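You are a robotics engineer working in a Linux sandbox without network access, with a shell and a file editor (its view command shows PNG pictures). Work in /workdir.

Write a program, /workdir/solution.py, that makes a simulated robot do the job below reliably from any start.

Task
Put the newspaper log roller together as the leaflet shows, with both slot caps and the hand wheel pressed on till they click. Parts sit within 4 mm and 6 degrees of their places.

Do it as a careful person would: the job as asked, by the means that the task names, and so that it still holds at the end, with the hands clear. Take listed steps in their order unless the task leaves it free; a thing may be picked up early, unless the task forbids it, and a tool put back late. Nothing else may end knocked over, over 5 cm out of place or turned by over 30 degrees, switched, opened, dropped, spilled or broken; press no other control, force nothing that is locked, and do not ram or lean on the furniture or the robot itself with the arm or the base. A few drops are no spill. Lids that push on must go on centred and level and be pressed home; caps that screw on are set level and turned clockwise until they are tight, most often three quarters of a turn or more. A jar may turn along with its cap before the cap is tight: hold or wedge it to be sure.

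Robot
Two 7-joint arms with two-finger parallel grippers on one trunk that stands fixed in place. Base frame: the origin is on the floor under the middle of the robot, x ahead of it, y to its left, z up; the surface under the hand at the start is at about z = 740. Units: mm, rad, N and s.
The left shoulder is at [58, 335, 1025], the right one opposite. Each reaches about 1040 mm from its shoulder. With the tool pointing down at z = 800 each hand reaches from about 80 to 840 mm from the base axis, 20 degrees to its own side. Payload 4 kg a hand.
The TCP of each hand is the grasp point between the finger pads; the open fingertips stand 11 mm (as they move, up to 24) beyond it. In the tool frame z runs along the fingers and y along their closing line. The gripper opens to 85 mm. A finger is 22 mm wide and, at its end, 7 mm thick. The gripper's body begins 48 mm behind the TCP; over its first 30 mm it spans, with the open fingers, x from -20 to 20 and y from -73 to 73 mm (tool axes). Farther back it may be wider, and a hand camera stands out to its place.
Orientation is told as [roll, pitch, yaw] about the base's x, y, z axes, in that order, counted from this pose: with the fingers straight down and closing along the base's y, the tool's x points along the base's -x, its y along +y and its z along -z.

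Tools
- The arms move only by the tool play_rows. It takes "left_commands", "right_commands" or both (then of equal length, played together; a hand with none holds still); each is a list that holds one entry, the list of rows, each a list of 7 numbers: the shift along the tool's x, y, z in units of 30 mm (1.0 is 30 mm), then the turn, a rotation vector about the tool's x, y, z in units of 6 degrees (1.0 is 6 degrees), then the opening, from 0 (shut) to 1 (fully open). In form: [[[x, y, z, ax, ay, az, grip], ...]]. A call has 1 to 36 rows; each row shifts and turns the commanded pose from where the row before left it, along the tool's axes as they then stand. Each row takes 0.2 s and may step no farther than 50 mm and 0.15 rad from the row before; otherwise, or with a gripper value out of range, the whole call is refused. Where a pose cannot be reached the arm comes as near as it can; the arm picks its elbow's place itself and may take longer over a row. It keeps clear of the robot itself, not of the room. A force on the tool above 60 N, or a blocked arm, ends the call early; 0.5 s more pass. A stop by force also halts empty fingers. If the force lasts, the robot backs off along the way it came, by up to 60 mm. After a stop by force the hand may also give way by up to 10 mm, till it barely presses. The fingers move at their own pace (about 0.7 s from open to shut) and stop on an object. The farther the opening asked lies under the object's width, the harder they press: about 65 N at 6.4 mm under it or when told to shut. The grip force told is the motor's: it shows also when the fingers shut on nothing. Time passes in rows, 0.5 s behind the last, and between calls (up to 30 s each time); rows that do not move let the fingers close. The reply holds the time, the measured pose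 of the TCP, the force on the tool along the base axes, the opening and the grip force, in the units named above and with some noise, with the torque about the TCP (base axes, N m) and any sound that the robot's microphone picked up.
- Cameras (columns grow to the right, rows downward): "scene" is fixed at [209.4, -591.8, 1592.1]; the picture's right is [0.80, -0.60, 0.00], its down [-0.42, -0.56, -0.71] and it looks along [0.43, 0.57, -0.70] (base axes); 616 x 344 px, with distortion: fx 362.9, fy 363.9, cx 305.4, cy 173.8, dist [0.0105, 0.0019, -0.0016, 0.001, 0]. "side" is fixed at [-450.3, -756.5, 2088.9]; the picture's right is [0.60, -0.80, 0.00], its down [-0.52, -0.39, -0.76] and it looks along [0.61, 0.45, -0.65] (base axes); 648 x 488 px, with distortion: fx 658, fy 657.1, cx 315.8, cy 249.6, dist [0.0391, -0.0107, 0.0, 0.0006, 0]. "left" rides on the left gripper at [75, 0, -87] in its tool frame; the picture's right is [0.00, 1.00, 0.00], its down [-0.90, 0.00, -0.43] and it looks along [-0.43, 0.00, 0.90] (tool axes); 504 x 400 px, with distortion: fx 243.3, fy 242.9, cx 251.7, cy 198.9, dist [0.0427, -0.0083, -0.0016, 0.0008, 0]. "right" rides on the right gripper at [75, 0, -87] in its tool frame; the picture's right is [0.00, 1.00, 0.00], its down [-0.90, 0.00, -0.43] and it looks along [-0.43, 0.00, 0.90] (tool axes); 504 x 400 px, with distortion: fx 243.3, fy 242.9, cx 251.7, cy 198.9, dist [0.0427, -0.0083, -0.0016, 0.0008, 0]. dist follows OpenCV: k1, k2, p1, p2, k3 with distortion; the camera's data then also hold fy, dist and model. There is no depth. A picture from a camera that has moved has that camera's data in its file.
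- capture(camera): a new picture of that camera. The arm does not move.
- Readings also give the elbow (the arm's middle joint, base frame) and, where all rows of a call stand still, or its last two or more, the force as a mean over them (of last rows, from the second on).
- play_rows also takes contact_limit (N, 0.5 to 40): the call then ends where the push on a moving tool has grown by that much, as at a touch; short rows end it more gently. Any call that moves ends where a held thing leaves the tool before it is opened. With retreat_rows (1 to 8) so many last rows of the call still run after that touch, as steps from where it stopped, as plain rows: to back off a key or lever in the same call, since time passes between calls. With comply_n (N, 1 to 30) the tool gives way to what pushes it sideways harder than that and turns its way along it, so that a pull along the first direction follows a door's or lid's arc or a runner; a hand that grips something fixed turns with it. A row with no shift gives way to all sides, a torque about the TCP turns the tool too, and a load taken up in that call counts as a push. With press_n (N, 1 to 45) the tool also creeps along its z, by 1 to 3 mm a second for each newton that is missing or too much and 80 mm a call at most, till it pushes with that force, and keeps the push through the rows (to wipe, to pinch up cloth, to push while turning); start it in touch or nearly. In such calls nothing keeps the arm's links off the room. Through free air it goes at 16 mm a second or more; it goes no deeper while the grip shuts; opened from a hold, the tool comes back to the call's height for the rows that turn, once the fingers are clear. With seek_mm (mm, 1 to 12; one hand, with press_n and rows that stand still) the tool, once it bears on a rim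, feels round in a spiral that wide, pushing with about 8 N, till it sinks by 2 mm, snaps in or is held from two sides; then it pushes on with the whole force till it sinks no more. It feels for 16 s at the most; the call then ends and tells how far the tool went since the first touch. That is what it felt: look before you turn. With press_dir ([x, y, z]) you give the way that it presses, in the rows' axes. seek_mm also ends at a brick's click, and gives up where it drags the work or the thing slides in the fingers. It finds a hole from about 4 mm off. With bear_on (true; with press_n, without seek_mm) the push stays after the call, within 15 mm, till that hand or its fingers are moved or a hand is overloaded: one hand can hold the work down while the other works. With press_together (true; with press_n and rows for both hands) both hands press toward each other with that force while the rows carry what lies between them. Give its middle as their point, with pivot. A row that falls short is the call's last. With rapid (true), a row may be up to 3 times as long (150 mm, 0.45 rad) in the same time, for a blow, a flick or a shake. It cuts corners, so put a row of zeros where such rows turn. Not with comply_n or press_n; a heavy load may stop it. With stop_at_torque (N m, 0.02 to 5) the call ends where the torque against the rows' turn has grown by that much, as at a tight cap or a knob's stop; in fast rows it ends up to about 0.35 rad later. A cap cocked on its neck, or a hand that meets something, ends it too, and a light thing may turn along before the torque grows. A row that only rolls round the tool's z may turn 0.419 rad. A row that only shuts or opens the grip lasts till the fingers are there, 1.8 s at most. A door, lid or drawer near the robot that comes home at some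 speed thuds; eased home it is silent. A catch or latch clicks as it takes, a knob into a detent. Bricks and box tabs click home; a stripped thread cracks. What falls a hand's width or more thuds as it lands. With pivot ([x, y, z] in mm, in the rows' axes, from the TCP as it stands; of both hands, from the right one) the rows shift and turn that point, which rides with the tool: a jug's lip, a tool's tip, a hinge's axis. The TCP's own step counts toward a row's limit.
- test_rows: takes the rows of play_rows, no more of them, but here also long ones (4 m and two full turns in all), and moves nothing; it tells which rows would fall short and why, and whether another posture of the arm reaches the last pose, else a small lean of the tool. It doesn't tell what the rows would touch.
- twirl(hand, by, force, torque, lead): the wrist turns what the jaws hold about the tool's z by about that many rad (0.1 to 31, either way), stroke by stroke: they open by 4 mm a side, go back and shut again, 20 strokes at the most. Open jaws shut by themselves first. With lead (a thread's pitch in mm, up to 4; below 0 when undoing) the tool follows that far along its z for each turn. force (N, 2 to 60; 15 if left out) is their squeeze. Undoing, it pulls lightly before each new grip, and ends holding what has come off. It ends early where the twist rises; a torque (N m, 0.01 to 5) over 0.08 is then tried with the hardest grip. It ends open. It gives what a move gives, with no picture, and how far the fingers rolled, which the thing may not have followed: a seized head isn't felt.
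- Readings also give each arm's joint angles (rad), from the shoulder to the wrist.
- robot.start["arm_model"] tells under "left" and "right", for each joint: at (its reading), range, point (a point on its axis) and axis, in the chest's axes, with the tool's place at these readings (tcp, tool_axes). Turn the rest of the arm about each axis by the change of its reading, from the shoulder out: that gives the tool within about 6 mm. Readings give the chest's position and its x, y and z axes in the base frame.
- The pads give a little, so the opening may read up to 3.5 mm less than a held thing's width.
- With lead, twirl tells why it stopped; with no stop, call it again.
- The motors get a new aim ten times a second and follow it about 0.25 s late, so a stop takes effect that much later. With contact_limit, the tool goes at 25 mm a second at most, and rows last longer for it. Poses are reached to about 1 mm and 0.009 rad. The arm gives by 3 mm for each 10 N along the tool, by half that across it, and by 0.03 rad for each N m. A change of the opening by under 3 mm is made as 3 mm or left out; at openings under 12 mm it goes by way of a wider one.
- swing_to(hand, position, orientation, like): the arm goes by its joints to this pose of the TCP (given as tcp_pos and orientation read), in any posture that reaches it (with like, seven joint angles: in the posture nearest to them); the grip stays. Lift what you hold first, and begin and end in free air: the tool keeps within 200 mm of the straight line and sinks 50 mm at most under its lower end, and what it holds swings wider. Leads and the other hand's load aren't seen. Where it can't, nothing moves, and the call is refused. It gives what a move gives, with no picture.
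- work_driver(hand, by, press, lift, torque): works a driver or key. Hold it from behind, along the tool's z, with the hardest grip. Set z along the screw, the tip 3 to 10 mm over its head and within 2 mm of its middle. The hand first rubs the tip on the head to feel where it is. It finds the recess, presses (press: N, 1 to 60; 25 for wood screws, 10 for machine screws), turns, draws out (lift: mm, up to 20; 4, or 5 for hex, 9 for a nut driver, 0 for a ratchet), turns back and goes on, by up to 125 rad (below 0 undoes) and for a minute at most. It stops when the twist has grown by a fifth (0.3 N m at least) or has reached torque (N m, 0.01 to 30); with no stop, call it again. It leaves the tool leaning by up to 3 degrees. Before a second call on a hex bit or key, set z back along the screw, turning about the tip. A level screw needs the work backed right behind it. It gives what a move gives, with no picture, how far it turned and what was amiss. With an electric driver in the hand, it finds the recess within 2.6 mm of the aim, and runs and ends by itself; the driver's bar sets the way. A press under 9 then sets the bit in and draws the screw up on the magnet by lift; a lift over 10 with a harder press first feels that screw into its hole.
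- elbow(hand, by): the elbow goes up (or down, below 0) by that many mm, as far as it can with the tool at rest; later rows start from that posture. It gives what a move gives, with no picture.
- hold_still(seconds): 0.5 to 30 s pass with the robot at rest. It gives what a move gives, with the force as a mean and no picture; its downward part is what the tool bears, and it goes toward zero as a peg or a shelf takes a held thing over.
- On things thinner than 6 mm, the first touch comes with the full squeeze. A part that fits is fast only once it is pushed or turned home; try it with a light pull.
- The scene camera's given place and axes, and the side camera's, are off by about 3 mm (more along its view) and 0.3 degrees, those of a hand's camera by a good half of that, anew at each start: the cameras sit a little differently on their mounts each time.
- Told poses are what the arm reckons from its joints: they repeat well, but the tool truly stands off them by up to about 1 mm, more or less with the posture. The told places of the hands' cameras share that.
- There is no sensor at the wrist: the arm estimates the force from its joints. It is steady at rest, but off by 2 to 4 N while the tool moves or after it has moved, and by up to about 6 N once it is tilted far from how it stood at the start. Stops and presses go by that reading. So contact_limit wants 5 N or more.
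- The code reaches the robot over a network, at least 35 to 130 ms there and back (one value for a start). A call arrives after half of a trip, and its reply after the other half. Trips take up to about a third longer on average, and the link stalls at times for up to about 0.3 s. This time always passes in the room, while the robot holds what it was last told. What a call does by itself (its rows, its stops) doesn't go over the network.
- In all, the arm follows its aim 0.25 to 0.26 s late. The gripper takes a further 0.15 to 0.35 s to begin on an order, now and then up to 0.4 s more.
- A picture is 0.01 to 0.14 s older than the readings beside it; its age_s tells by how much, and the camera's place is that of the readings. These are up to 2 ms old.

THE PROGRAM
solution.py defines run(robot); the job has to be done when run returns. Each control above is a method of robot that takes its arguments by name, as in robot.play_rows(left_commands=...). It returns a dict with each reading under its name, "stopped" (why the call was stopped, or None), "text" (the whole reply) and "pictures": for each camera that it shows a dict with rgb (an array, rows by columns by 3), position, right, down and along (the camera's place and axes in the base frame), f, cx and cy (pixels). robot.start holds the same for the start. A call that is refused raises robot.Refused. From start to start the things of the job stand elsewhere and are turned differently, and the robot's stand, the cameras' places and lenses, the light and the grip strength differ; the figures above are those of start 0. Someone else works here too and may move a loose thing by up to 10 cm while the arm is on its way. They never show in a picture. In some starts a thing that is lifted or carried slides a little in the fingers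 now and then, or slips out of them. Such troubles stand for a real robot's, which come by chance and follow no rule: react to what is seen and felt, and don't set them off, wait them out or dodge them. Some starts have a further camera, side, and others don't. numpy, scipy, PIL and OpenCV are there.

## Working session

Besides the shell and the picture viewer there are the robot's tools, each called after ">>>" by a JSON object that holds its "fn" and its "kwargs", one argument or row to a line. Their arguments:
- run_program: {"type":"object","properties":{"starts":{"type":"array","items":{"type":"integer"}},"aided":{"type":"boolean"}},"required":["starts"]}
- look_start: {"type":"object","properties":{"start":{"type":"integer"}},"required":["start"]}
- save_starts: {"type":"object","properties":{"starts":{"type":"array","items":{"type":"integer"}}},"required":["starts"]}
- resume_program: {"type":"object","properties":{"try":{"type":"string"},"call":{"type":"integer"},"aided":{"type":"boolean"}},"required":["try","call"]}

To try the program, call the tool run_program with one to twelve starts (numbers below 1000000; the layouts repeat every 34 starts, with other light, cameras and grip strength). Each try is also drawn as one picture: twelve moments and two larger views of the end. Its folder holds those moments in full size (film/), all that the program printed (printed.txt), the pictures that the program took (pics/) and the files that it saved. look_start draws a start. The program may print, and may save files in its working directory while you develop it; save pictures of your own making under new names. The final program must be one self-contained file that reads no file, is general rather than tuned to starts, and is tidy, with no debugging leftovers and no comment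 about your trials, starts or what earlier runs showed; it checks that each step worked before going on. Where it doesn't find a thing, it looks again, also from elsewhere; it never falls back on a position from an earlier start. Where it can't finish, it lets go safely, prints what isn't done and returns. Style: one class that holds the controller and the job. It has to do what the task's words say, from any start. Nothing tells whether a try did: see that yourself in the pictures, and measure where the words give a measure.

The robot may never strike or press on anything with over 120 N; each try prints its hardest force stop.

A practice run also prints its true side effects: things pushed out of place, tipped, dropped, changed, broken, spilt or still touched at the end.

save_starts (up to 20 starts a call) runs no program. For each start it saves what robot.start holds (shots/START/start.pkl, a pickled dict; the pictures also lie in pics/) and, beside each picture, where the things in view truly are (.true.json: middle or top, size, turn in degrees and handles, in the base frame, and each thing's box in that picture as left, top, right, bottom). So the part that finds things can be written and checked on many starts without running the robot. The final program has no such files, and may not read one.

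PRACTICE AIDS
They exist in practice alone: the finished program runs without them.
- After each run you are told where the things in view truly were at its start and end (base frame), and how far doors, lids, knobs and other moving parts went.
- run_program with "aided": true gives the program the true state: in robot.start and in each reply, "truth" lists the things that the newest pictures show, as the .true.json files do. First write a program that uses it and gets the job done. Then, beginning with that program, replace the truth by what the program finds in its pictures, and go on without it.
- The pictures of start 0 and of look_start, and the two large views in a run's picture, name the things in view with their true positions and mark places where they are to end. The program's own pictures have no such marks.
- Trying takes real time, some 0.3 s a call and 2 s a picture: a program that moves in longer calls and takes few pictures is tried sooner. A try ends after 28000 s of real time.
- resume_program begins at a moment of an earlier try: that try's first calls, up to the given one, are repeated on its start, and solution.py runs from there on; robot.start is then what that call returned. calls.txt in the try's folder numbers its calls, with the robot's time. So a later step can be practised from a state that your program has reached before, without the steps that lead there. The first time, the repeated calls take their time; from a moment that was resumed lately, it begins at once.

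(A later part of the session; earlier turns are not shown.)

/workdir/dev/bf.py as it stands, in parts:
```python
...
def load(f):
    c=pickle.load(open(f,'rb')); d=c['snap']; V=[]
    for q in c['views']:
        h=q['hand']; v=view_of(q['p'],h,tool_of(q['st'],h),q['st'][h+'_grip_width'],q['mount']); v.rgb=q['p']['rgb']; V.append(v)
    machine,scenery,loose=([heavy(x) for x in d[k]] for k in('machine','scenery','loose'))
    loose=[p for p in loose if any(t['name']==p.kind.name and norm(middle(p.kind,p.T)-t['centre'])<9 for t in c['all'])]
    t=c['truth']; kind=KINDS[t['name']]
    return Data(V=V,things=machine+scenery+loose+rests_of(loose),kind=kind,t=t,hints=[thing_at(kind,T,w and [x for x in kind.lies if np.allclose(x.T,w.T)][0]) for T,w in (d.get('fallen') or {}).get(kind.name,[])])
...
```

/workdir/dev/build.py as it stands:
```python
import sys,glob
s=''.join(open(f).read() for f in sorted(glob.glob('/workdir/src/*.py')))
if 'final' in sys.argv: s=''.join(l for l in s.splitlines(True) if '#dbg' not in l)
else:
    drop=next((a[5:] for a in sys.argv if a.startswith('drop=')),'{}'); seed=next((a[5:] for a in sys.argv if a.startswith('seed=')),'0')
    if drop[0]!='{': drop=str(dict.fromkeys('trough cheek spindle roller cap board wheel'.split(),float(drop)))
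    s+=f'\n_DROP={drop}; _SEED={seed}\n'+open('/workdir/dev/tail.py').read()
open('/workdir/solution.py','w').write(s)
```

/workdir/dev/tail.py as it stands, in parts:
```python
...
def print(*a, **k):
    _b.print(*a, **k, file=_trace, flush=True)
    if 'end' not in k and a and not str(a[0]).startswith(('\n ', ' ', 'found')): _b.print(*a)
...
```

>>> {"fn": "run_program", "kwargs": {
  "starts": [1000,1001,1002,1003,1004,1005,1006,1007,1008,1009]
}}

```text
start 1000: the program ran to its end; ended at 474 s after 248 calls; force stops 0; side effects: none; picture: runs/039_start1000/film.png
truly, at the start (base frame, mm): side cheek middle [811.0, 423.0, 808.0], turned -84.0 degrees; side cheek middle [816.0, 371.0, 808.0], turned -84.0 degrees; water trough middle [575.0, 223.0, 754.0], turned 179.0 degrees; feed board middle [510.0, 507.0, 746.0], turned -8.0 degrees; winding spindle middle [615.0, -220.0, 759.0], turned -102.0 degrees; pressure roller middle [591.0, -272.0, 764.0], turned -102.0 degrees; slot cap middle [758.0, 159.0, 748.0], turned 142.0 degrees; slot cap middle [616.0, 351.0, 748.0], turned 11.0 degrees; hand wheel middle [617.0, -416.0, 772.0], turned -10.0 degrees; shaft rest middle [597.0, -244.0, 752.0], turned -102.0 degrees; wheel rest middle [616.0, -423.0, 749.0], turned -100.0 degrees
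truly, at the end (base frame, mm): side cheek middle [640.0, 112.0, 818.0], turned -90.0 degrees; side cheek middle [640.0, -112.0, 818.0], turned -90.0 degrees; water trough middle [640.0, -1.0, 772.0], turned 90.0 degrees; feed board middle [580.0, 0.0, 809.0], turned -90.0 degrees; winding spindle middle [640.0, -14.0, 820.0], turned 180.0 degrees; pressure roller middle [640.0, 0.0, 846.0], turned 0.0 degrees; slot cap middle [640.0, -112.0, 876.0], turned 90.0 degrees; slot cap middle [640.0, 112.0, 876.0], turned 90.0 degrees; hand wheel middle [640.0, -151.0, 820.0], turned 0.0 degrees; wheel rest middle [616.0, -423.0, 749.0], turned -100.0 degrees
The log roller is put together.

start 1001: the program ran to its end; ended at 478 s after 266 calls; force stops 0; side effects: none; picture: runs/039_start1001/film.png
truly, at the start (base frame, mm): side cheek middle [729.0, 467.0, 808.0], turned -90.0 degrees; side cheek middle [729.0, 415.0, 808.0], turned -90.0 degrees; water trough middle [852.0, 394.0, 754.0], turned -85.0 degrees; feed board middle [679.0, 316.0, 746.0], turned -26.0 degrees; winding spindle middle [684.0, -154.0, 759.0], turned -81.0 degrees; pressure roller middle [679.0, -212.0, 764.0], turned -81.0 degrees; slot cap middle [594.0, 449.0, 748.0], turned 58.0 degrees; slot cap middle [559.0, 521.0, 748.0], turned -112.0 degrees; hand wheel middle [590.0, -342.0, 772.0], turned -18.0 degrees; shaft rest middle [675.0, -184.0, 752.0], turned -81.0 degrees; wheel rest middle [588.0, -348.0, 749.0], turned -108.0 degrees
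truly, at the end (base frame, mm): side cheek middle [690.0, 162.0, 818.0], turned -90.0 degrees; side cheek middle [690.0, -62.0, 818.0], turned -90.0 degrees; water trough middle [691.0, 50.0, 772.0], turned -90.0 degrees; feed board middle [630.0, 50.0, 809.0], turned -90.0 degrees; winding spindle middle [690.0, 37.0, 820.0], turned 180.0 degrees; pressure roller middle [690.0, 50.0, 846.0], turned 0.0 degrees; slot cap middle [690.0, -62.0, 876.0], turned 90.0 degrees; slot cap middle [690.0, 162.0, 876.0], turned -90.0 degrees; hand wheel middle [690.0, -100.0, 820.0], turned 0.0 degrees; wheel rest middle [588.0, -348.0, 749.0], turned -108.0 degrees
The log roller is put together.

start 1002: the program ran to its end; ended at 469 s after 258 calls; force stops 0; side effects: none; picture: runs/039_start1002/film.png
truly, at the start (base frame, mm): side cheek middle [560.0, 458.0, 808.0], turned -60.0 degrees; side cheek middle [586.0, 413.0, 808.0], turned -60.0 degrees; water trough middle [649.0, 205.0, 754.0], turned -5.0 degrees; feed board middle [412.0, 218.0, 746.0], turned 102.0 degrees; winding spindle middle [691.0, -246.0, 759.0], turned -90.0 degrees; pressure roller middle [678.0, -302.0, 764.0], turned -90.0 degrees; slot cap middle [640.0, 293.0, 748.0], turned -69.0 degrees; slot cap middle [797.0, 101.0, 748.0], turned -167.0 degrees; hand wheel middle [627.0, -394.0, 772.0], turned -3.0 degrees; cheek holder middle [573.0, 435.0, 753.0], turned -60.0 degrees; shaft rest middle [678.0, -274.0, 752.0], turned -90.0 degrees
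truly, at the end (base frame, mm): side cheek middle [640.0, 112.0, 818.0], turned -90.0 degrees; side cheek middle [640.0, -112.0, 818.0], turned -90.0 degrees; water trough middle [640.0, 0.0, 772.0], turned -90.0 degrees; feed board middle [580.0, 0.0, 809.0], turned 90.0 degrees; winding spindle middle [640.0, -14.0, 820.0], turned -180.0 degrees; pressure roller middle [640.0, -1.0, 846.0], turned 0.0 degrees; slot cap middle [640.0, -112.0, 876.0], turned -90.0 degrees; slot cap middle [640.0, 112.0, 876.0], turned -90.0 degrees; hand wheel middle [640.0, -151.0, 820.0], turned 0.0 degrees; cheek holder middle [573.0, 435.0, 753.0], turned -60.0 degrees; wheel rest middle [627.0, -402.0, 749.0], turned -93.0 degrees
The log roller is put together.

start 1003: the program ran to its end; ended at 446 s after 250 calls; force stops 0; side effects: none; picture: runs/039_start1003/film.png
truly, at the start (base frame, mm): side cheek middle [555.0, 449.0, 808.0], turned -67.0 degrees; side cheek middle [575.0, 401.0, 808.0], turned -67.0 degrees; water trough middle [756.0, 158.0, 754.0], turned 93.0 degrees; feed board middle [451.0, 284.0, 746.0], turned 22.0 degrees; winding spindle middle [609.0, -220.0, 759.0], turned -97.0 degrees; pressure roller middle [589.0, -274.0, 764.0], turned -97.0 degrees; slot cap middle [476.0, -8.0, 748.0], turned 135.0 degrees; slot cap middle [821.0, 293.0, 748.0], turned -128.0 degrees; hand wheel middle [701.0, -385.0, 772.0], turned 0.0 degrees; shaft rest middle [592.0, -246.0, 752.0], turned -97.0 degrees; cheek holder middle [565.0, 425.0, 753.0], turned -67.0 degrees; wheel rest middle [701.0, -392.0, 749.0], turned -90.0 degrees
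truly, at the end (base frame, mm): side cheek middle [640.0, 112.0, 818.0], turned -90.0 degrees; side cheek middle [640.0, -112.0, 818.0], turned -90.0 degrees; water trough middle [640.0, 0.0, 772.0], turned 90.0 degrees; feed board middle [580.0, 0.0, 809.0], turned -90.0 degrees; winding spindle middle [640.0, -13.0, 820.0], turned -180.0 degrees; pressure roller middle [640.0, 0.0, 846.0], turned 0.0 degrees; slot cap middle [640.0, -112.0, 876.0], turned 90.0 degrees; slot cap middle [640.0, 113.0, 876.0], turned -90.0 degrees; hand wheel middle [640.0, -150.0, 820.0], turned 0.0 degrees; cheek holder middle [565.0, 425.0, 753.0], turned -67.0 degrees
The log roller is put together.

start 1004: the program ran to its end; ended at 580 s after 303 calls; force stops 0; side effects: none; picture: runs/039_start1004/film.png
truly, at the start (base frame, mm): side cheek middle [610.0, 353.0, 808.0], turned -71.0 degrees; side cheek middle [627.0, 304.0, 808.0], turned -71.0 degrees; water trough middle [413.0, -48.0, 754.0], turned 115.0 degrees; feed board middle [429.0, 191.0, 746.0], turned 108.0 degrees; winding spindle middle [652.0, -324.0, 759.0], turned -94.0 degrees; pressure roller middle [635.0, -379.0, 764.0], turned -94.0 degrees; slot cap middle [777.0, 286.0, 748.0], turned -38.0 degrees; slot cap middle [721.0, 102.0, 748.0], turned -81.0 degrees; hand wheel middle [550.0, -469.0, 772.0], turned 36.0 degrees; shaft rest middle [637.0, -351.0, 752.0], turned -94.0 degrees; cheek holder middle [619.0, 328.0, 753.0], turned -71.0 degrees; wheel rest middle [554.0, -475.0, 749.0], turned -54.0 degrees
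truly, at the end (base frame, mm): side cheek middle [640.0, 13.0, 818.0], turned -90.0 degrees; side cheek middle [640.0, -212.0, 818.0], turned -90.0 degrees; water trough middle [640.0, -100.0, 772.0], turned 90.0 degrees; feed board middle [580.0, -99.0, 809.0], turned 90.0 degrees; winding spindle middle [640.0, -113.0, 820.0], turned -180.0 degrees; pressure roller middle [640.0, -100.0, 846.0], turned 0.0 degrees; slot cap middle [640.0, 13.0, 876.0], turned -90.0 degrees; slot cap middle [640.0, -212.0, 876.0], turned -90.0 degrees; hand wheel middle [640.0, -250.0, 820.0], turned 0.0 degrees; wheel rest middle [554.0, -474.0, 749.0], turned -53.0 degrees
the side cheek has left the fingers; looking again
The log roller is put together.

start 1005: the program ran to its end; ended at 471 s after 256 calls; force stops 0; side effects: none; picture: runs/039_start1005/film.png
truly, at the start (base frame, mm): side cheek middle [703.0, 412.0, 808.0], turned -84.0 degrees; side cheek middle [708.0, 361.0, 808.0], turned -84.0 degrees; water trough middle [590.0, 184.0, 754.0], turned 28.0 degrees; feed board middle [656.0, 524.0, 746.0], turned 157.0 degrees; winding spindle middle [693.0, -198.0, 759.0], turned -93.0 degrees; pressure roller middle [677.0, -253.0, 764.0], turned -93.0 degrees; slot cap middle [452.0, 348.0, 748.0], turned 64.0 degrees; slot cap middle [759.0, 278.0, 748.0], turned 161.0 degrees; hand wheel middle [805.0, -375.0, 772.0], turned 7.0 degrees; shaft rest middle [678.0, -225.0, 752.0], turned -93.0 degrees
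truly, at the end (base frame, mm): side cheek middle [690.0, 112.0, 818.0], turned -90.0 degrees; side cheek middle [690.0, -112.0, 818.0], turned -90.0 degrees; water trough middle [690.0, 0.0, 772.0], turned -90.0 degrees; feed board middle [630.0, 0.0, 809.0], turned 90.0 degrees; winding spindle middle [690.0, -13.0, 820.0], turned -180.0 degrees; pressure roller middle [690.0, 1.0, 846.0], turned 0.0 degrees; slot cap middle [690.0, 112.0, 876.0], turned 90.0 degrees; slot cap middle [690.0, -112.0, 876.0], turned 90.0 degrees; hand wheel middle [691.0, -150.0, 820.0], turned -180.0 degrees
The log roller is put together.

start 1006: the program ran to its end; ended at 549 s after 289 calls; force stops 0; side effects: none; picture: runs/039_start1006/film.png
truly, at the start (base frame, mm): side cheek middle [835.0, 456.0, 808.0], turned -111.0 degrees; side cheek middle [817.0, 408.0, 808.0], turned -111.0 degrees; water trough middle [421.0, 115.0, 754.0], turned 49.0 degrees; feed board middle [455.0, 489.0, 746.0], turned 54.0 degrees; winding spindle middle [588.0, -157.0, 759.0], turned -80.0 degrees; pressure roller middle [585.0, -215.0, 764.0], turned -80.0 degrees; slot cap middle [584.0, 257.0, 748.0], turned -135.0 degrees; slot cap middle [457.0, 248.0, 748.0], turned -178.0 degrees; hand wheel middle [561.0, -352.0, 772.0], turned -23.0 degrees; shaft rest middle [580.0, -187.0, 752.0], turned -80.0 degrees; wheel rest middle [558.0, -359.0, 749.0], turned -113.0 degrees
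truly, at the end (base frame, mm): side cheek middle [640.0, 162.0, 818.0], turned -90.0 degrees; side cheek middle [640.0, -62.0, 818.0], turned -90.0 degrees; water trough middle [641.0, 50.0, 772.0], turned 90.0 degrees; feed board middle [580.0, 50.0, 809.0], turned -90.0 degrees; winding spindle middle [640.0, 36.0, 820.0], turned -180.0 degrees; pressure roller middle [640.0, 49.0, 847.0], turned 0.0 degrees; slot cap middle [640.0, 163.0, 876.0], turned -90.0 degrees; slot cap middle [640.0, -62.0, 876.0], turned 90.0 degrees; hand wheel middle [641.0, -101.0, 820.0], turned 0.0 degrees; wheel rest middle [559.0, -359.0, 749.0], turned -113.0 degrees
the water trough is no longer where it was; looking again
The log roller is put together.

start 1007: the program ran to its end; ended at 805 s after 440 calls; force stops 0; side effects: none; picture: runs/039_start1007/film.png
truly, at the start (base frame, mm): side cheek middle [767.0, 433.0, 808.0], turned -75.0 degrees; side cheek middle [781.0, 382.0, 808.0], turned -75.0 degrees; water trough middle [524.0, 215.0, 754.0], turned -146.0 degrees; feed board middle [851.0, 241.0, 746.0], turned 149.0 degrees; winding spindle middle [671.0, -235.0, 759.0], turned -93.0 degrees; pressure roller middle [655.0, -290.0, 764.0], turned -93.0 degrees; slot cap middle [471.0, 50.0, 748.0], turned 139.0 degrees; slot cap middle [560.0, 469.0, 748.0], turned -32.0 degrees; hand wheel middle [613.0, -387.0, 772.0], turned 5.0 degrees; shaft rest middle [657.0, -262.0, 752.0], turned -93.0 degrees
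truly, at the end (base frame, mm): side cheek middle [640.0, 112.0, 818.0], turned -90.0 degrees; side cheek middle [640.0, -112.0, 818.0], turned -90.0 degrees; water trough middle [640.0, 0.0, 772.0], turned 90.0 degrees; feed board middle [580.0, 0.0, 809.0], turned 90.0 degrees; winding spindle middle [640.0, -13.0, 820.0], turned 180.0 degrees; pressure roller middle [640.0, 1.0, 846.0], turned 0.0 degrees; slot cap middle [640.0, -112.0, 876.0], turned 90.0 degrees; slot cap middle [640.0, 112.0, 876.0], turned -90.0 degrees; hand wheel middle [639.0, -150.0, 820.0], turned 0.0 degrees; wheel rest middle [614.0, -394.0, 749.0], turned -85.0 degrees
the left hand did not arrive (None); looking again
the pressure roller has left the fingers; looking again
the feed board has left the fingers; looking again
The log roller is put together.

start 1008: the program ran to its end; ended at 521 s after 288 calls; force stops 0; side effects: none; picture: runs/039_start1008/film.png
truly, at the start (base frame, mm): side cheek middle [808.0, 368.0, 808.0], turned -60.0 degrees; side cheek middle [834.0, 323.0, 808.0], turned -60.0 degrees; water trough middle [647.0, 207.0, 754.0], turned -1.0 degrees; feed board middle [619.0, 280.0, 746.0], turned 179.0 degrees; winding spindle middle [560.0, -236.0, 759.0], turned -89.0 degrees; pressure roller middle [549.0, -292.0, 764.0], turned -89.0 degrees; slot cap middle [509.0, 91.0, 748.0], turned 112.0 degrees; slot cap middle [510.0, 425.0, 748.0], turned 166.0 degrees; hand wheel middle [734.0, -393.0, 772.0], turned -30.0 degrees; shaft rest middle [548.0, -264.0, 752.0], turned -89.0 degrees; wheel rest middle [731.0, -400.0, 749.0], turned -120.0 degrees; leaflet middle [887.0, -101.0, 873.0], turned -74.0 degrees
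truly, at the end (base frame, mm): side cheek middle [640.0, -112.0, 818.0], turned -90.0 degrees; side cheek middle [640.0, 112.0, 818.0], turned -90.0 degrees; water trough middle [641.0, 0.0, 772.0], turned -90.0 degrees; feed board middle [580.0, 0.0, 809.0], turned 90.0 degrees; winding spindle middle [640.0, -14.0, 820.0], turned -180.0 degrees; pressure roller middle [640.0, 0.0, 846.0], turned 0.0 degrees; slot cap middle [640.0, -112.0, 876.0], turned 90.0 degrees; slot cap middle [640.0, 113.0, 876.0], turned 90.0 degrees; hand wheel middle [641.0, -151.0, 820.0], turned 0.0 degrees
The log roller is put together.

start 1009: the program ran to its end; ended at 478 s after 255 calls; force stops 0; side effects: none; picture: runs/039_start1009/film.png
truly, at the start (base frame, mm): side cheek middle [598.0, 399.0, 808.0], turned -96.0 degrees; side cheek middle [593.0, 347.0, 808.0], turned -96.0 degrees; water trough middle [452.0, 26.0, 754.0], turned 84.0 degrees; feed board middle [780.0, 288.0, 746.0], turned 160.0 degrees; winding spindle middle [570.0, -235.0, 759.0], turned -83.0 degrees; pressure roller middle [564.0, -292.0, 764.0], turned -83.0 degrees; slot cap middle [619.0, 277.0, 748.0], turned -142.0 degrees; slot cap middle [602.0, 185.0, 748.0], turned 14.0 degrees; hand wheel middle [659.0, -385.0, 772.0], turned 36.0 degrees; shaft rest middle [561.0, -264.0, 752.0], turned -83.0 degrees; cheek holder middle [596.0, 373.0, 753.0], turned -96.0 degrees
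truly, at the end (base frame, mm): side cheek middle [640.0, 112.0, 818.0], turned -90.0 degrees; side cheek middle [640.0, -112.0, 818.0], turned -90.0 degrees; water trough middle [640.0, 1.0, 772.0], turned 90.0 degrees; feed board middle [580.0, 0.0, 809.0], turned 90.0 degrees; winding spindle middle [639.0, -13.0, 820.0], turned -180.0 degrees; pressure roller middle [640.0, 0.0, 846.0], turned 0.0 degrees; slot cap middle [640.0, 112.0, 876.0], turned -90.0 degrees; slot cap middle [640.0, -112.0, 876.0], turned 90.0 degrees; hand wheel middle [640.0, -150.0, 820.0], turned 0.0 degrees; cheek holder middle [596.0, 373.0, 753.0], turned -96.0 degrees
The log roller is put together.
```

View /workdir/runs/039_start1007/film.png

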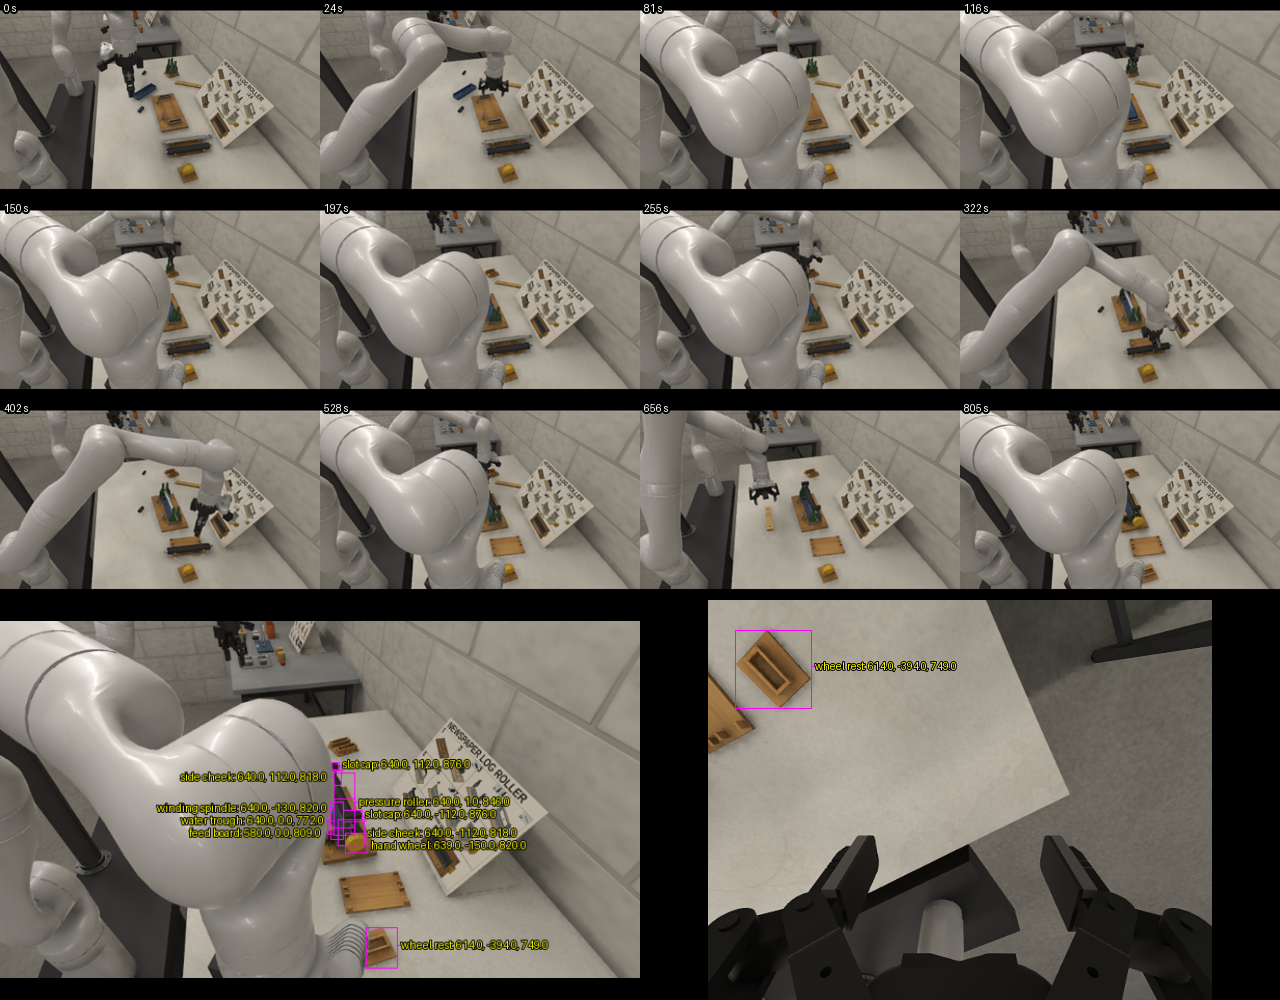

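```bash
cd /workdir; cat runs/039_start1007/printed.txt; sed -n 1,110p runs/039_start1007/calls.txt | awk '{printf "%s:%s:%s ", $1,$2,substr($4,1,4)}'; ls runs/039_start1007/pics | head -80 | tr '\n' ' '
```

```text
the left hand did not arrive (None); looking again
the pressure roller has left the fingers; looking again
the feed board has left the fingers; looking again
The log roller is put together.
1:3.5:play 2:5.6:play 3:12.4:play 4:16.1:play 5:16.1:capt 6:17.7:play 7:17.8:capt 8:20.1:play 9:20.1:capt 10:21.7:play 11:21.7:capt 12:24.5:play 13:24.5:capt 14:30.7:play 15:33.6:swin 16:36.1:play 17:36.1:capt 18:37.9:play 19:37.9:capt 20:40.0:play 21:40.1:capt 22:42.6:play 23:42.6:capt 24:46.2:play 25:46.2:capt 26:80.7:play 27:82.1:play 28:82.2:capt 29:85.6:play 30:85.6:capt 31:86.5:play 32:88.0:play 33:89.2:play 34:94.0:play 35:94.0:capt 36:95.3:play 37:95.3:capt 38:96.2:play 39:98.5:play 40:99.8:play 41:101.1:play 42:102.2:play 43:103.7:play 44:104.9:play 45:104.9:capt 46:110.0:play 47:111.5:play 48:111.6:capt 49:115.1:play 50:115.1:capt 51:115.9:play 52:117.5:play 53:118.8:play 54:124.3:play 55:124.3:capt 56:125.6:play 57:125.7:capt 58:126.6:play 59:129.7:play 60:131.1:play 61:132.2:play 62:133.1:play 63:135.3:play 64:136.9:play 65:136.9:capt 66:142.7:play 67:144.4:play 68:144.5:capt 69:147.9:play 70:147.9:capt 71:148.7:play 72:150.3:play 73:151.4:play 74:155.7:play 75:155.7:capt 76:157.9:play 77:163.0:play 78:164.1:play 79:165.4:play 80:166.7:play 81:167.8:play 82:169.4:play 83:173.9:play 84:175.1:play 85:179.3:play 86:179.3:capt 87:181.9:play 88:181.9:capt 89:184.9:play 90:184.9:capt 91:186.9:play 92:186.9:capt 93:190.5:play 94:190.6:capt 95:197.3:play 96:199.7:play 97:199.7:capt 98:202.5:play 99:202.6:capt 100:205.7:play 101:205.8:capt 102:208.6:play 103:208.6:capt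 104:212.2:play 105:212.2:capt 106:223.1:play 107:224.2:elbo 108:224.3:capt 109:227.4:play 110:227.5:capt 000_left.json 000_left.png 000_right.json 000_right.png 000_scene.json 000_scene.png 000_side.json 000_side.png 007_right.json 007_right.png 010_right.json 010_right.png 012_right.json 012_right.png 014_right.json 014_right.png 017_right.json 017_right.png 023_left.json 023_left.png 025_left.json 025_left.png 027_left.json 027_left.png 030_left.json 030_left.png 032_left.json 032_left.png 036_left.json 036_left.png 038_left.json 038_left.png 045_left.json 045_left.png 047_left.json 047_left.png 056_left.json 056_left.png 060_left.json 060_left.png 062_left.json 062_left.png 069_left.json 069_left.png 071_left.json 071_left.png 080_left.json 080_left.png 084_left.json 084_left.png 086_left.json 086_left.png 092_left.json 092_left.png 105_right.json 105_right.png 107_right.json 107_right.png 110_right.json 110_right.png 112_right.json 112_right.png 114_right.json 114_right.png 118_left.json 118_left.png 120_left.json 120_left.png 122_left.json 122_left.png 125_left.json 125_left.png 127_left.json 127_left.png 131_left.json 131_left.png 133_left.json 133_left.png 135_left.json 135_left.png 
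```

```bash
cd /workdir && python3 dev/build.py && python3 -c "print([s%34 for s in range(1000,1010)])"
```

```text
[14, 15, 16, 17, 18, 19, 20, 21, 22, 23]
```

>>> {"fn": "run_program", "kwargs": {
  "starts": [1007,160,161,162,163,164,165,166,167,168],
  "aided": true
}}

```text
start 1007: the program ran to its end; ended at 661 s after 379 calls; force stops 0; side effects: none; picture: runs/040_start1007/film.png
truly, at the start (base frame, mm): side cheek middle [767.0, 433.0, 808.0], turned -75.0 degrees; side cheek middle [781.0, 382.0, 808.0], turned -75.0 degrees; water trough middle [524.0, 215.0, 754.0], turned -146.0 degrees; feed board middle [851.0, 241.0, 746.0], turned 149.0 degrees; winding spindle middle [671.0, -235.0, 759.0], turned -93.0 degrees; pressure roller middle [655.0, -290.0, 764.0], turned -93.0 degrees; slot cap middle [471.0, 50.0, 748.0], turned 139.0 degrees; slot cap middle [560.0, 469.0, 748.0], turned -32.0 degrees; hand wheel middle [613.0, -387.0, 772.0], turned 5.0 degrees; shaft rest middle [657.0, -262.0, 752.0], turned -93.0 degrees
truly, at the end (base frame, mm): side cheek middle [640.0, 112.0, 818.0], turned -90.0 degrees; side cheek middle [640.0, -112.0, 818.0], turned -90.0 degrees; water trough middle [640.0, -1.0, 772.0], turned 90.0 degrees; feed board middle [580.0, 0.0, 809.0], turned 90.0 degrees; winding spindle middle [640.0, -14.0, 820.0], turned -180.0 degrees; pressure roller middle [640.0, 0.0, 846.0], turned 0.0 degrees; slot cap middle [640.0, -112.0, 876.0], turned 90.0 degrees; slot cap middle [640.0, 112.0, 876.0], turned -90.0 degrees; hand wheel middle [640.0, -151.0, 820.0], turned 0.0 degrees; wheel rest middle [613.0, -394.0, 749.0], turned -85.0 degrees
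the feed board has left the fingers; looking again
the feed board has left the fingers; looking again
The log roller is put together.
cpu 70.4 calls 380 pictures 97 MB 244

start 160: the program ran to its end; ended at 482 s after 259 calls; force stops 0; side effects: none; picture: runs/040_start160/film.png
truly, at the start (base frame, mm): side cheek middle [663.0, 398.0, 808.0], turned -118.0 degrees; side cheek middle [639.0, 352.0, 808.0], turned -118.0 degrees; water trough middle [486.0, 248.0, 754.0], turned -2.0 degrees; feed board middle [619.0, 540.0, 746.0], turned -159.0 degrees; winding spindle middle [616.0, -226.0, 759.0], turned -81.0 degrees; pressure roller middle [612.0, -283.0, 764.0], turned -81.0 degrees; slot cap middle [854.0, 366.0, 748.0], turned 102.0 degrees; slot cap middle [740.0, 276.0, 748.0], turned -123.0 degrees; hand wheel middle [570.0, -378.0, 772.0], turned -24.0 degrees; cheek holder middle [651.0, 375.0, 753.0], turned -118.0 degrees; shaft rest middle [608.0, -256.0, 752.0], turned -81.0 degrees; wheel rest middle [567.0, -384.0, 749.0], turned -114.0 degrees
truly, at the end (base frame, mm): side cheek middle [640.0, 112.0, 818.0], turned -90.0 degrees; side cheek middle [640.0, -112.0, 818.0], turned -90.0 degrees; water trough middle [640.0, 1.0, 772.0], turned -90.0 degrees; feed board middle [580.0, 0.0, 809.0], turned 90.0 degrees; winding spindle middle [640.0, -12.0, 820.0], turned 180.0 degrees; pressure roller middle [640.0, 0.0, 846.0], turned 0.0 degrees; slot cap middle [640.0, 112.0, 876.0], turned 90.0 degrees; slot cap middle [640.0, -112.0, 876.0], turned -90.0 degrees; hand wheel middle [640.0, -149.0, 820.0], turned 0.0 degrees; wheel rest middle [566.0, -384.0, 749.0], turned -114.0 degrees; cheek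 holder middle [651.0, 375.0, 753.0], turned -118.0 degrees
The log roller is put together.
cpu 52.6 calls 260 pictures 57 MB 242

start 161: the program ran to its end; ended at 511 s after 283 calls; force stops 0; side effects: none; picture: runs/040_start161/film.png
truly, at the start (base frame, mm): side cheek middle [792.0, 344.0, 808.0], turned -119.0 degrees; side cheek middle [767.0, 298.0, 808.0], turned -119.0 degrees; water trough middle [447.0, -88.0, 754.0], turned 129.0 degrees; feed board middle [822.0, 124.0, 746.0], turned 121.0 degrees; winding spindle middle [576.0, -298.0, 759.0], turned -94.0 degrees; pressure roller middle [559.0, -353.0, 764.0], turned -94.0 degrees; slot cap middle [617.0, 140.0, 748.0], turned -103.0 degrees; slot cap middle [510.0, 96.0, 748.0], turned 90.0 degrees; hand wheel middle [665.0, -504.0, 772.0], turned 28.0 degrees; shaft rest middle [561.0, -325.0, 752.0], turned -94.0 degrees; cheek holder middle [780.0, 321.0, 753.0], turned -119.0 degrees
truly, at the end (base frame, mm): side cheek middle [640.0, 12.0, 818.0], turned -90.0 degrees; side cheek middle [640.0, -212.0, 818.0], turned -90.0 degrees; water trough middle [640.0, -100.0, 772.0], turned 90.0 degrees; feed board middle [580.0, -100.0, 809.0], turned 90.0 degrees; winding spindle middle [640.0, -114.0, 820.0], turned -180.0 degrees; pressure roller middle [640.0, -100.0, 846.0], turned 0.0 degrees; slot cap middle [640.0, 12.0, 876.0], turned -90.0 degrees; slot cap middle [640.0, -212.0, 876.0], turned 90.0 degrees; hand wheel middle [641.0, -251.0, 820.0], turned 0.0 degrees; wheel rest middle [669.0, -510.0, 749.0], turned -62.0 degrees; shaft rest middle [561.0, -326.0, 752.0], turned -94.0 degrees
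The log roller is put together.
cpu 55.7 calls 284 pictures 62 MB 245

start 162: the program ran to its end; ended at 465 s after 264 calls; force stops 0; side effects: none; picture: runs/040_start162/film.png
truly, at the start (base frame, mm): side cheek middle [651.0, 413.0, 808.0], turned -114.0 degrees; side cheek middle [630.0, 366.0, 808.0], turned -114.0 degrees; water trough middle [761.0, 155.0, 754.0], turned 95.0 degrees; feed board middle [504.0, 392.0, 746.0], turned -86.0 degrees; winding spindle middle [643.0, -197.0, 759.0], turned -93.0 degrees; pressure roller middle [627.0, -252.0, 764.0], turned -93.0 degrees; slot cap middle [552.0, 266.0, 748.0], turned 82.0 degrees; slot cap middle [627.0, 195.0, 748.0], turned 141.0 degrees; hand wheel middle [707.0, -346.0, 772.0], turned 8.0 degrees; cheek holder middle [641.0, 390.0, 753.0], turned -114.0 degrees; shaft rest middle [629.0, -224.0, 752.0], turned -93.0 degrees
truly, at the end (base frame, mm): side cheek middle [640.0, 112.0, 818.0], turned -90.0 degrees; side cheek middle [640.0, -112.0, 818.0], turned -90.0 degrees; water trough middle [641.0, 0.0, 772.0], turned 90.0 degrees; feed board middle [580.0, 0.0, 809.0], turned 90.0 degrees; winding spindle middle [640.0, -14.0, 820.0], turned -180.0 degrees; pressure roller middle [640.0, -1.0, 846.0], turned 0.0 degrees; slot cap middle [640.0, 112.0, 876.0], turned 90.0 degrees; slot cap middle [640.0, -112.0, 876.0], turned 90.0 degrees; hand wheel middle [640.0, -151.0, 820.0], turned 0.0 degrees; cheek holder middle [641.0, 390.0, 753.0], turned -114.0 degrees
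The log roller is put together.
cpu 57.0 calls 265 pictures 58 MB 254

start 163: the program ran to its end; ended at 539 s after 294 calls; force stops 0; side effects: none; picture: runs/040_start163/film.png
truly, at the start (base frame, mm): side cheek middle [728.0, 512.0, 808.0], turned -86.0 degrees; side cheek middle [732.0, 460.0, 808.0], turned -86.0 degrees; water trough middle [623.0, 334.0, 754.0], turned -24.0 degrees; feed board middle [512.0, 598.0, 746.0], turned 27.0 degrees; winding spindle middle [710.0, -124.0, 759.0], turned -83.0 degrees; pressure roller middle [704.0, -181.0, 764.0], turned -83.0 degrees; slot cap middle [559.0, 507.0, 748.0], turned -75.0 degrees; slot cap middle [903.0, 540.0, 748.0], turned -47.0 degrees; hand wheel middle [578.0, -289.0, 772.0], turned -25.0 degrees
truly, at the end (base frame, mm): side cheek middle [690.0, 212.0, 818.0], turned -90.0 degrees; side cheek middle [690.0, -12.0, 818.0], turned -90.0 degrees; water trough middle [690.0, 100.0, 772.0], turned -90.0 degrees; feed board middle [630.0, 100.0, 809.0], turned -90.0 degrees; winding spindle middle [690.0, 88.0, 820.0], turned 180.0 degrees; pressure roller middle [690.0, 99.0, 846.0], turned 0.0 degrees; slot cap middle [690.0, -12.0, 876.0], turned -90.0 degrees; slot cap middle [690.0, 212.0, 876.0], turned -90.0 degrees; hand wheel middle [689.0, -49.0, 820.0], turned 0.0 degrees
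the slot cap is no longer where it was; looking again
The log roller is put together.
cpu 52.1 calls 295 pictures 68 MB 250

start 164: the program ran to its end; ended at 511 s after 262 calls; force stops 0; side effects: none; picture: runs/040_start164/film.png
truly, at the start (base frame, mm): side cheek middle [638.0, 251.0, 808.0], turned -87.0 degrees; side cheek middle [642.0, 199.0, 808.0], turned -87.0 degrees; water trough middle [519.0, 80.0, 754.0], turned 35.0 degrees; feed board middle [497.0, 386.0, 746.0], turned -13.0 degrees; winding spindle middle [661.0, -322.0, 759.0], turned -96.0 degrees; pressure roller middle [643.0, -377.0, 764.0], turned -96.0 degrees; slot cap middle [529.0, 275.0, 748.0], turned 132.0 degrees; slot cap middle [913.0, 128.0, 748.0], turned 149.0 degrees; hand wheel middle [730.0, -470.0, 772.0], turned 26.0 degrees; shaft rest middle [646.0, -349.0, 752.0], turned -96.0 degrees; cheek holder middle [640.0, 225.0, 753.0], turned -87.0 degrees
truly, at the end (base frame, mm): side cheek middle [690.0, 12.0, 818.0], turned -90.0 degrees; side cheek middle [690.0, -212.0, 818.0], turned -90.0 degrees; water trough middle [690.0, -100.0, 772.0], turned 90.0 degrees; feed board middle [630.0, -100.0, 809.0], turned -90.0 degrees; winding spindle middle [690.0, -114.0, 820.0], turned 180.0 degrees; pressure roller middle [690.0, -101.0, 846.0], turned 0.0 degrees; slot cap middle [690.0, -212.0, 876.0], turned 90.0 degrees; slot cap middle [690.0, 12.0, 876.0], turned 90.0 degrees; hand wheel middle [690.0, -251.0, 820.0], turned 0.0 degrees
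The log roller is put together.
cpu 48.3 calls 263 pictures 56 MB 251

start 165: the program ran to its end; ended at 473 s after 276 calls; force stops 0; side effects: none; picture: runs/040_start165/film.png
truly, at the start (base frame, mm): side cheek middle [662.0, 418.0, 808.0], turned -79.0 degrees; side cheek middle [672.0, 367.0, 808.0], turned -79.0 degrees; water trough middle [511.0, 195.0, 754.0], turned 18.0 degrees; feed board middle [735.0, 199.0, 746.0], turned -36.0 degrees; winding spindle middle [621.0, -190.0, 759.0], turned -90.0 degrees; pressure roller middle [608.0, -246.0, 764.0], turned -90.0 degrees; slot cap middle [803.0, 321.0, 748.0], turned -42.0 degrees; slot cap middle [528.0, 384.0, 748.0], turned -159.0 degrees; hand wheel middle [689.0, -357.0, 772.0], turned 37.0 degrees; shaft rest middle [608.0, -218.0, 752.0], turned -90.0 degrees
truly, at the end (base frame, mm): side cheek middle [640.0, 112.0, 818.0], turned -90.0 degrees; side cheek middle [640.0, -112.0, 818.0], turned -90.0 degrees; water trough middle [640.0, 1.0, 772.0], turned -90.0 degrees; feed board middle [580.0, 0.0, 809.0], turned -90.0 degrees; winding spindle middle [641.0, -14.0, 820.0], turned -180.0 degrees; pressure roller middle [640.0, -1.0, 846.0], turned 0.0 degrees; slot cap middle [640.0, -112.0, 876.0], turned -90.0 degrees; slot cap middle [640.0, 112.0, 876.0], turned -90.0 degrees; hand wheel middle [641.0, -151.0, 820.0], turned 0.0 degrees
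The log roller is put together.
cpu 59.2 calls 277 pictures 64 MB 254

start 166: the program ran to its end; ended at 493 s after 268 calls; force stops 0; side effects: none; picture: runs/040_start166/film.png
truly, at the start (base frame, mm): side cheek middle [686.0, 456.0, 808.0], turned -87.0 degrees; side cheek middle [689.0, 404.0, 808.0], turned -87.0 degrees; water trough middle [453.0, 204.0, 754.0], turned -103.0 degrees; feed board middle [519.0, 448.0, 746.0], turned 165.0 degrees; winding spindle middle [633.0, -140.0, 759.0], turned -90.0 degrees; pressure roller middle [620.0, -196.0, 764.0], turned -90.0 degrees; slot cap middle [414.0, 545.0, 748.0], turned 46.0 degrees; slot cap middle [687.0, 297.0, 748.0], turned -18.0 degrees; hand wheel middle [679.0, -303.0, 772.0], turned -21.0 degrees; shaft rest middle [620.0, -168.0, 752.0], turned -90.0 degrees; wheel rest middle [676.0, -310.0, 749.0], turned -111.0 degrees; leaflet middle [918.0, -58.0, 873.0], turned -91.0 degrees
truly, at the end (base frame, mm): side cheek middle [640.0, 162.0, 818.0], turned -90.0 degrees; side cheek middle [640.0, -62.0, 818.0], turned -90.0 degrees; water trough middle [641.0, 51.0, 772.0], turned -90.0 degrees; feed board middle [580.0, 50.0, 809.0], turned 90.0 degrees; winding spindle middle [640.0, 36.0, 820.0], turned -180.0 degrees; pressure roller middle [640.0, 49.0, 846.0], turned 0.0 degrees; slot cap middle [640.0, 162.0, 876.0], turned 90.0 degrees; slot cap middle [640.0, -62.0, 876.0], turned -90.0 degrees; hand wheel middle [641.0, -101.0, 820.0], turned 0.0 degrees; cheek holder middle [688.0, 430.0, 753.0], turned -87.0 degrees
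The log roller is put together.
cpu 57.1 calls 269 pictures 59 MB 247

start 167: the program ran to its end; ended at 703 s after 361 calls; force stops 0; side effects: none; picture: runs/040_start167/film.png
truly, at the start (base frame, mm): side cheek middle [697.0, 387.0, 808.0], turned -73.0 degrees; side cheek middle [712.0, 337.0, 808.0], turned -73.0 degrees; water trough middle [604.0, 173.0, 754.0], turned -141.0 degrees; feed board middle [444.0, 446.0, 746.0], turned 83.0 degrees; winding spindle middle [597.0, -233.0, 759.0], turned -120.0 degrees; pressure roller middle [557.0, -275.0, 764.0], turned -120.0 degrees; slot cap middle [572.0, -42.0, 748.0], turned 171.0 degrees; slot cap middle [812.0, 404.0, 748.0], turned -127.0 degrees; hand wheel middle [592.0, -428.0, 772.0], turned 14.0 degrees; shaft rest middle [572.0, -251.0, 752.0], turned -120.0 degrees
truly, at the end (base frame, mm): side cheek middle [690.0, 62.0, 818.0], turned -90.0 degrees; side cheek middle [690.0, -162.0, 818.0], turned -90.0 degrees; water trough middle [690.0, -49.0, 772.0], turned -90.0 degrees; feed board middle [630.0, -50.0, 809.0], turned -90.0 degrees; winding spindle middle [691.0, -64.0, 820.0], turned -180.0 degrees; pressure roller middle [690.0, -50.0, 846.0], turned 0.0 degrees; slot cap middle [690.0, -162.0, 876.0], turned 90.0 degrees; slot cap middle [690.0, 63.0, 876.0], turned 90.0 degrees; hand wheel middle [691.0, -201.0, 820.0], turned 0.0 degrees; wheel rest middle [595.0, -434.0, 749.0], turned -76.0 degrees
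the slot cap has left the fingers; looking again
there was no way to take the slot cap up; looking again
The log roller is put together.
cpu 70.2 calls 362 pictures 88 MB 278

start 168: the program ran to its end; ended at 543 s after 303 calls; force stops 0; side effects: none; picture: runs/040_start168/film.png
truly, at the start (base frame, mm): side cheek middle [712.0, 441.0, 808.0], turned -100.0 degrees; side cheek middle [703.0, 390.0, 808.0], turned -100.0 degrees; water trough middle [562.0, 206.0, 754.0], turned -3.0 degrees; feed board middle [724.0, 315.0, 746.0], turned -3.0 degrees; winding spindle middle [623.0, -209.0, 759.0], turned -107.0 degrees; pressure roller middle [594.0, -258.0, 764.0], turned -107.0 degrees; slot cap middle [728.0, 172.0, 748.0], turned -175.0 degrees; slot cap middle [579.0, 362.0, 748.0], turned -55.0 degrees; hand wheel middle [663.0, -383.0, 772.0], turned 27.0 degrees; shaft rest middle [602.0, -232.0, 752.0], turned -107.0 degrees; wheel rest middle [666.0, -389.0, 749.0], turned -63.0 degrees; cheek holder middle [708.0, 416.0, 753.0], turned -100.0 degrees
truly, at the end (base frame, mm): side cheek middle [640.0, 112.0, 818.0], turned -90.0 degrees; side cheek middle [640.0, -112.0, 818.0], turned -90.0 degrees; water trough middle [639.0, 1.0, 772.0], turned -90.0 degrees; feed board middle [580.0, 0.0, 809.0], turned -90.0 degrees; winding spindle middle [639.0, -12.0, 820.0], turned 180.0 degrees; pressure roller middle [640.0, 1.0, 846.0], turned 0.0 degrees; slot cap middle [640.0, -112.0, 876.0], turned -90.0 degrees; slot cap middle [640.0, 112.0, 876.0], turned -90.0 degrees; hand wheel middle [639.0, -149.0, 820.0], turned 0.0 degrees
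The log roller is put together.
cpu 63.8 calls 304 pictures 68 MB 253
```

```bash
cd /workdir && python3 dev/ev.py 040; sed -n 8,30p runs/040_start1007/trace.txt | cut -c1-200; echo; grep -n -E -A1 "TROUBLE|nudge|STOPOVER|aside" runs/040_start167/trace.txt | cut -c1-300; cat dev/jq.py
```

```text
040_start160 t=482 worst=2.0 spindle [0, 2, 0] t90 wheel [0, 2, 0] t90 | seeks 0 pushes 0 troubles 0 
040_start161 t=511 worst=1.0 | seeks 1 pushes 1 troubles 0 
040_start162 t=465 worst=1.4 roller [0, -1, -1] t90 | seeks 1 pushes 2 troubles 0 
040_start163 t=539 worst=2.2 spindle [0, 2, 0] t90 roller [0, -1, -1] t90 wheel [-1, 2, 0] t90 | seeks 0 pushes 1 troubles 1 
040_start164 t=511 worst=1.4 roller [0, -1, -1] t90 | seeks 0 pushes 1 troubles 0 
040_start165 t=473 worst=1.4 roller [0, -1, -1] t90 | seeks 0 pushes 1 troubles 0 
040_start166 t=493 worst=1.4 trough [1, 1, 0] roller [0, -1, -1] t90 | seeks 0 pushes 2 troubles 0 
040_start167 t=703 worst=1.0 | seeks 1 pushes 2 troubles 2 
040_start168 t=543 worst=2.2 trough [-1, 1, 0] spindle [-1, 2, 0] t90 roller [0, 1, -1] t90 wheel [-1, 2, 0] t90 | seeks 1 pushes 6 troubles 0 
040_start1007 t=661 worst=1.0 | seeks 1 pushes 2 troubles 2 
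   inserted True [-0.8  0.3  6.2] [-0.6, -0.6, 1.5] None
   pushed [-0.5  0.3  5.5] [-2.7, 0.6, 8.6] None 
   sought [-1.4  1.2  3.6] [2.5, 0.0, -0.5] None it sank and bears again, or is held from

   load [ 1.  -0.2  7.5] [ 0.1  2.6 -0.2] 0.95 drift [ 0.7 -3.   0.8]
   load [ 0.9  0.1 10. ] [ 0.   3.8 -0.1] 0.92 drift [ 0.1 -1.9 -1.3]
   load [ 0.9 -0.1  9.9] [ 0.1  3.8 -0.1] 0.91 drift [ 0.5 -2.1 -1. ]
   inserted True [ 0.3 -0.3  1. ] [-0.9, -0.3, 1.5] None
   eased [ 0.3 -0.3  1. ] [-0.9, -0.3, 1.5]
   sits [0.4 0.3] [ 0.2 -0.3 -0.1] 0.98 0.99

  122 side cheek left 5.9 12 38 [ 2.  0. 55.] [-0.21  0.   -0.98] skew 0 
   seen 0.92 0.92 [1.5 1.9]   seen 0.94 0.98 [0.3 0.4]
   load [ 0.4 -0.1 -0.4] [ 0.1 -0.1 -0.1] 0.85 drift [-0.1 -0.6 -0.9]
   load [ 0.3  0.  -0.1] [ 0.2 -0.1  0. ] 0.8 drift [ 1.3 -1.   0.4]
   inserted True [-0.2  0.6 17.6] [-1.4, 0.3, 0.3] None
   pushed [-0.5  0.3 17.5] [-2.8, 2.4, 7.8] None 

   load [ 0.2 -0.  -0.2] [ 0.1 -0.8  0. ] 0.84 drift [ 0.1 -0.5 -1. ]
   load [ 1.   0.  -1.2] [ 0.1 -0.6  0. ] 0.82 drift [-0.  -0.6 -0.8]
   inserted True [ 0.9 -0.   1.8] [0.4, -0.1, 2.3] None
   eased [ 0.9 -0.   1.8] [0.4, -0.1, 2.3]
   sits [1.  0.5] [-0.5 -0.2  0.8] 0.88 0.99

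55: TROUBLE 315.3 stopped in row 17 (left hand): the held thing left the tool; the commanded pose is now the measured one thud 0.0 162
56-found [('wheel', [594.0, -428.0, 772.0], 0, 0.91), ('board', [445.0, 447.0, 746.0], 0, 0.95), ('t cap', [746.0, 125.0, 750.0], 1, 0.66)]
57:   nudge left [764. 117. 775.] [ 0.15 -0.05 -0.99] [-48.  27.   0.]
58-there was no way to take the slot cap up; looking again
59: TROUBLE 409.8 None None 85.3 204
60-found [('wheel', [594.0, -427.0, 772.0], 0, 0.94), ('board', [446.0, 447.0, 746.0], 0, 0.99), ('t cap', [699.0, 142.0, 750.0], 1, 0.7)]
# joint ranges per run
from s0 import *
for r in sorted(r for a in sys.argv[1:] for r in glob.glob(f'runs/{a}*')):
    L=log(r); s=r[5:]
    for h in HANDS:
        I=[i for i,x in enumerate(L) if 't' in x[2]]; Q=np.array([L[i][2][h+'_joint angles'] for i in I]); k=Q[:,1].argmin()
        s+=f" {h[0]} q1 {Q[:,0].min():.1f}..{Q[:,0].max():.1f} q2min {Q[k,1]:.2f}@{I[k]} {np.array(L[I[k]][2][h+'_tcp_pos']).astype(int)} q3 {Q[:,2].min():.1f}..{Q[:,2].max():.1f} q5 {Q[:,4].min():.1f}..{Q[:,4].max():.1f}|"
    print(s, 'short:',sum('out of reach' in x[2].get('text','') for x in L))
```

```bash
cd /workdir && cat > solution.py <<'E'
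def run(robot):
    print(robot.start['text'][:900])
E
python3 -c "
import json
for n in ('086','092'):
    d=json.load(open(f'runs/039_start1007/pics/{n}_left.json')); print({k:d[k] for k in ('position','along','right')})"
```

```text
{'position': [828.2, 448.0, 956.8], 'along': [-0.3219, -0.084, -0.943], 'right': [0.2556, -0.9668, -0.0012]}
{'position': [703.6, 112.1, 1019.9], 'along': [-0.3349, -0.0046, -0.9422], 'right': [0.0001, -1.0, 0.0049]}
```

>>> {"fn": "resume_program", "kwargs": {
  "try": "039_start1007",
  "call": 76,
  "aided": true
}}

```text
start 1007: the program ran to its end; ended at 158 s after 0 calls; force stops 0; side effects: lr cheek0 is still touched; picture: runs/041_start1007/film.png
truly, at the start (base frame, mm): side cheek middle [767.0, 433.0, 808.0], turned -75.0 degrees; side cheek middle [781.0, 382.0, 808.0], turned -75.0 degrees; water trough middle [524.0, 215.0, 754.0], turned -146.0 degrees; feed board middle [851.0, 241.0, 746.0], turned 149.0 degrees; winding spindle middle [671.0, -235.0, 759.0], turned -93.0 degrees; pressure roller middle [655.0, -290.0, 764.0], turned -93.0 degrees; slot cap middle [471.0, 50.0, 748.0], turned 139.0 degrees; slot cap middle [560.0, 469.0, 748.0], turned -32.0 degrees; hand wheel middle [613.0, -387.0, 772.0], turned 5.0 degrees; shaft rest middle [657.0, -262.0, 752.0], turned -93.0 degrees
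truly, at the end (base frame, mm): side cheek middle [640.0, 117.0, 840.0], turned -89.0 degrees; side cheek middle [640.0, -112.0, 818.0], turned -90.0 degrees; water trough middle [640.0, 0.0, 772.0], turned 90.0 degrees; feed board middle [851.0, 241.0, 746.0], turned 149.0 degrees; winding spindle middle [671.0, -235.0, 759.0], turned -93.0 degrees; pressure roller middle [655.0, -290.0, 764.0], turned -93.0 degrees; slot cap middle [471.0, 50.0, 748.0], turned 139.0 degrees; slot cap middle [560.0, 469.0, 748.0], turned -32.0 degrees; hand wheel middle [613.0, -387.0, 772.0], turned 5.0 degrees; cheek holder middle [774.0, 407.0, 753.0], turned -75.0 degrees; leaflet middle [938.0, -110.0, 873.0], turned -93.0 degrees; shaft rest middle [657.0, -262.0, 752.0], turned -93.0 degrees; wheel rest middle [613.0, -394.0, 749.0], turned -85.0 degrees
t: 157.9
left_tcp_pos: [647.8, 109.8, 920.2]
left_orientation: [0.01, 0.14, -3.14]
left_wrist_force: [6.5, -0.7, 21.9]
left_torque: [-0.07, -0.02, 0.05]
left_grip_width: 11.9
left_grip_force: 52.6
left_joint angles: [0.244, 0.78, -0.274, 1.138, 0.269, 1.122, -0.534]
left_elbow: [347.0, 263.9, 1325.0]
right_tcp_pos: [399.9, -580.1, 1060.5]
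right_orientation: [-0.004, -0.005, 2.601]
right_wrist_force: [2.0, -0.3, 0.9]
right_torque: [-0.08, 0.29, -0.08]
right_grip_width: 85.3
right_grip_force: 0.0
right_joint angles: [-0.152, 0.307, 0.672, 1.503, -0.194, 1.405, 0.295]
right_elbow: [187.8, -357.0, 1425.1]
left joints allow a turn about the tool's z of: [4.014, -3.142]
chest position: [-0.1, -0.3, 1024.7]
chest axes: [[1.0, 0.0, 0.0003], [0.0, 1.0, 0.0001], [-0.0003, -0.0001, 1.0]]
```

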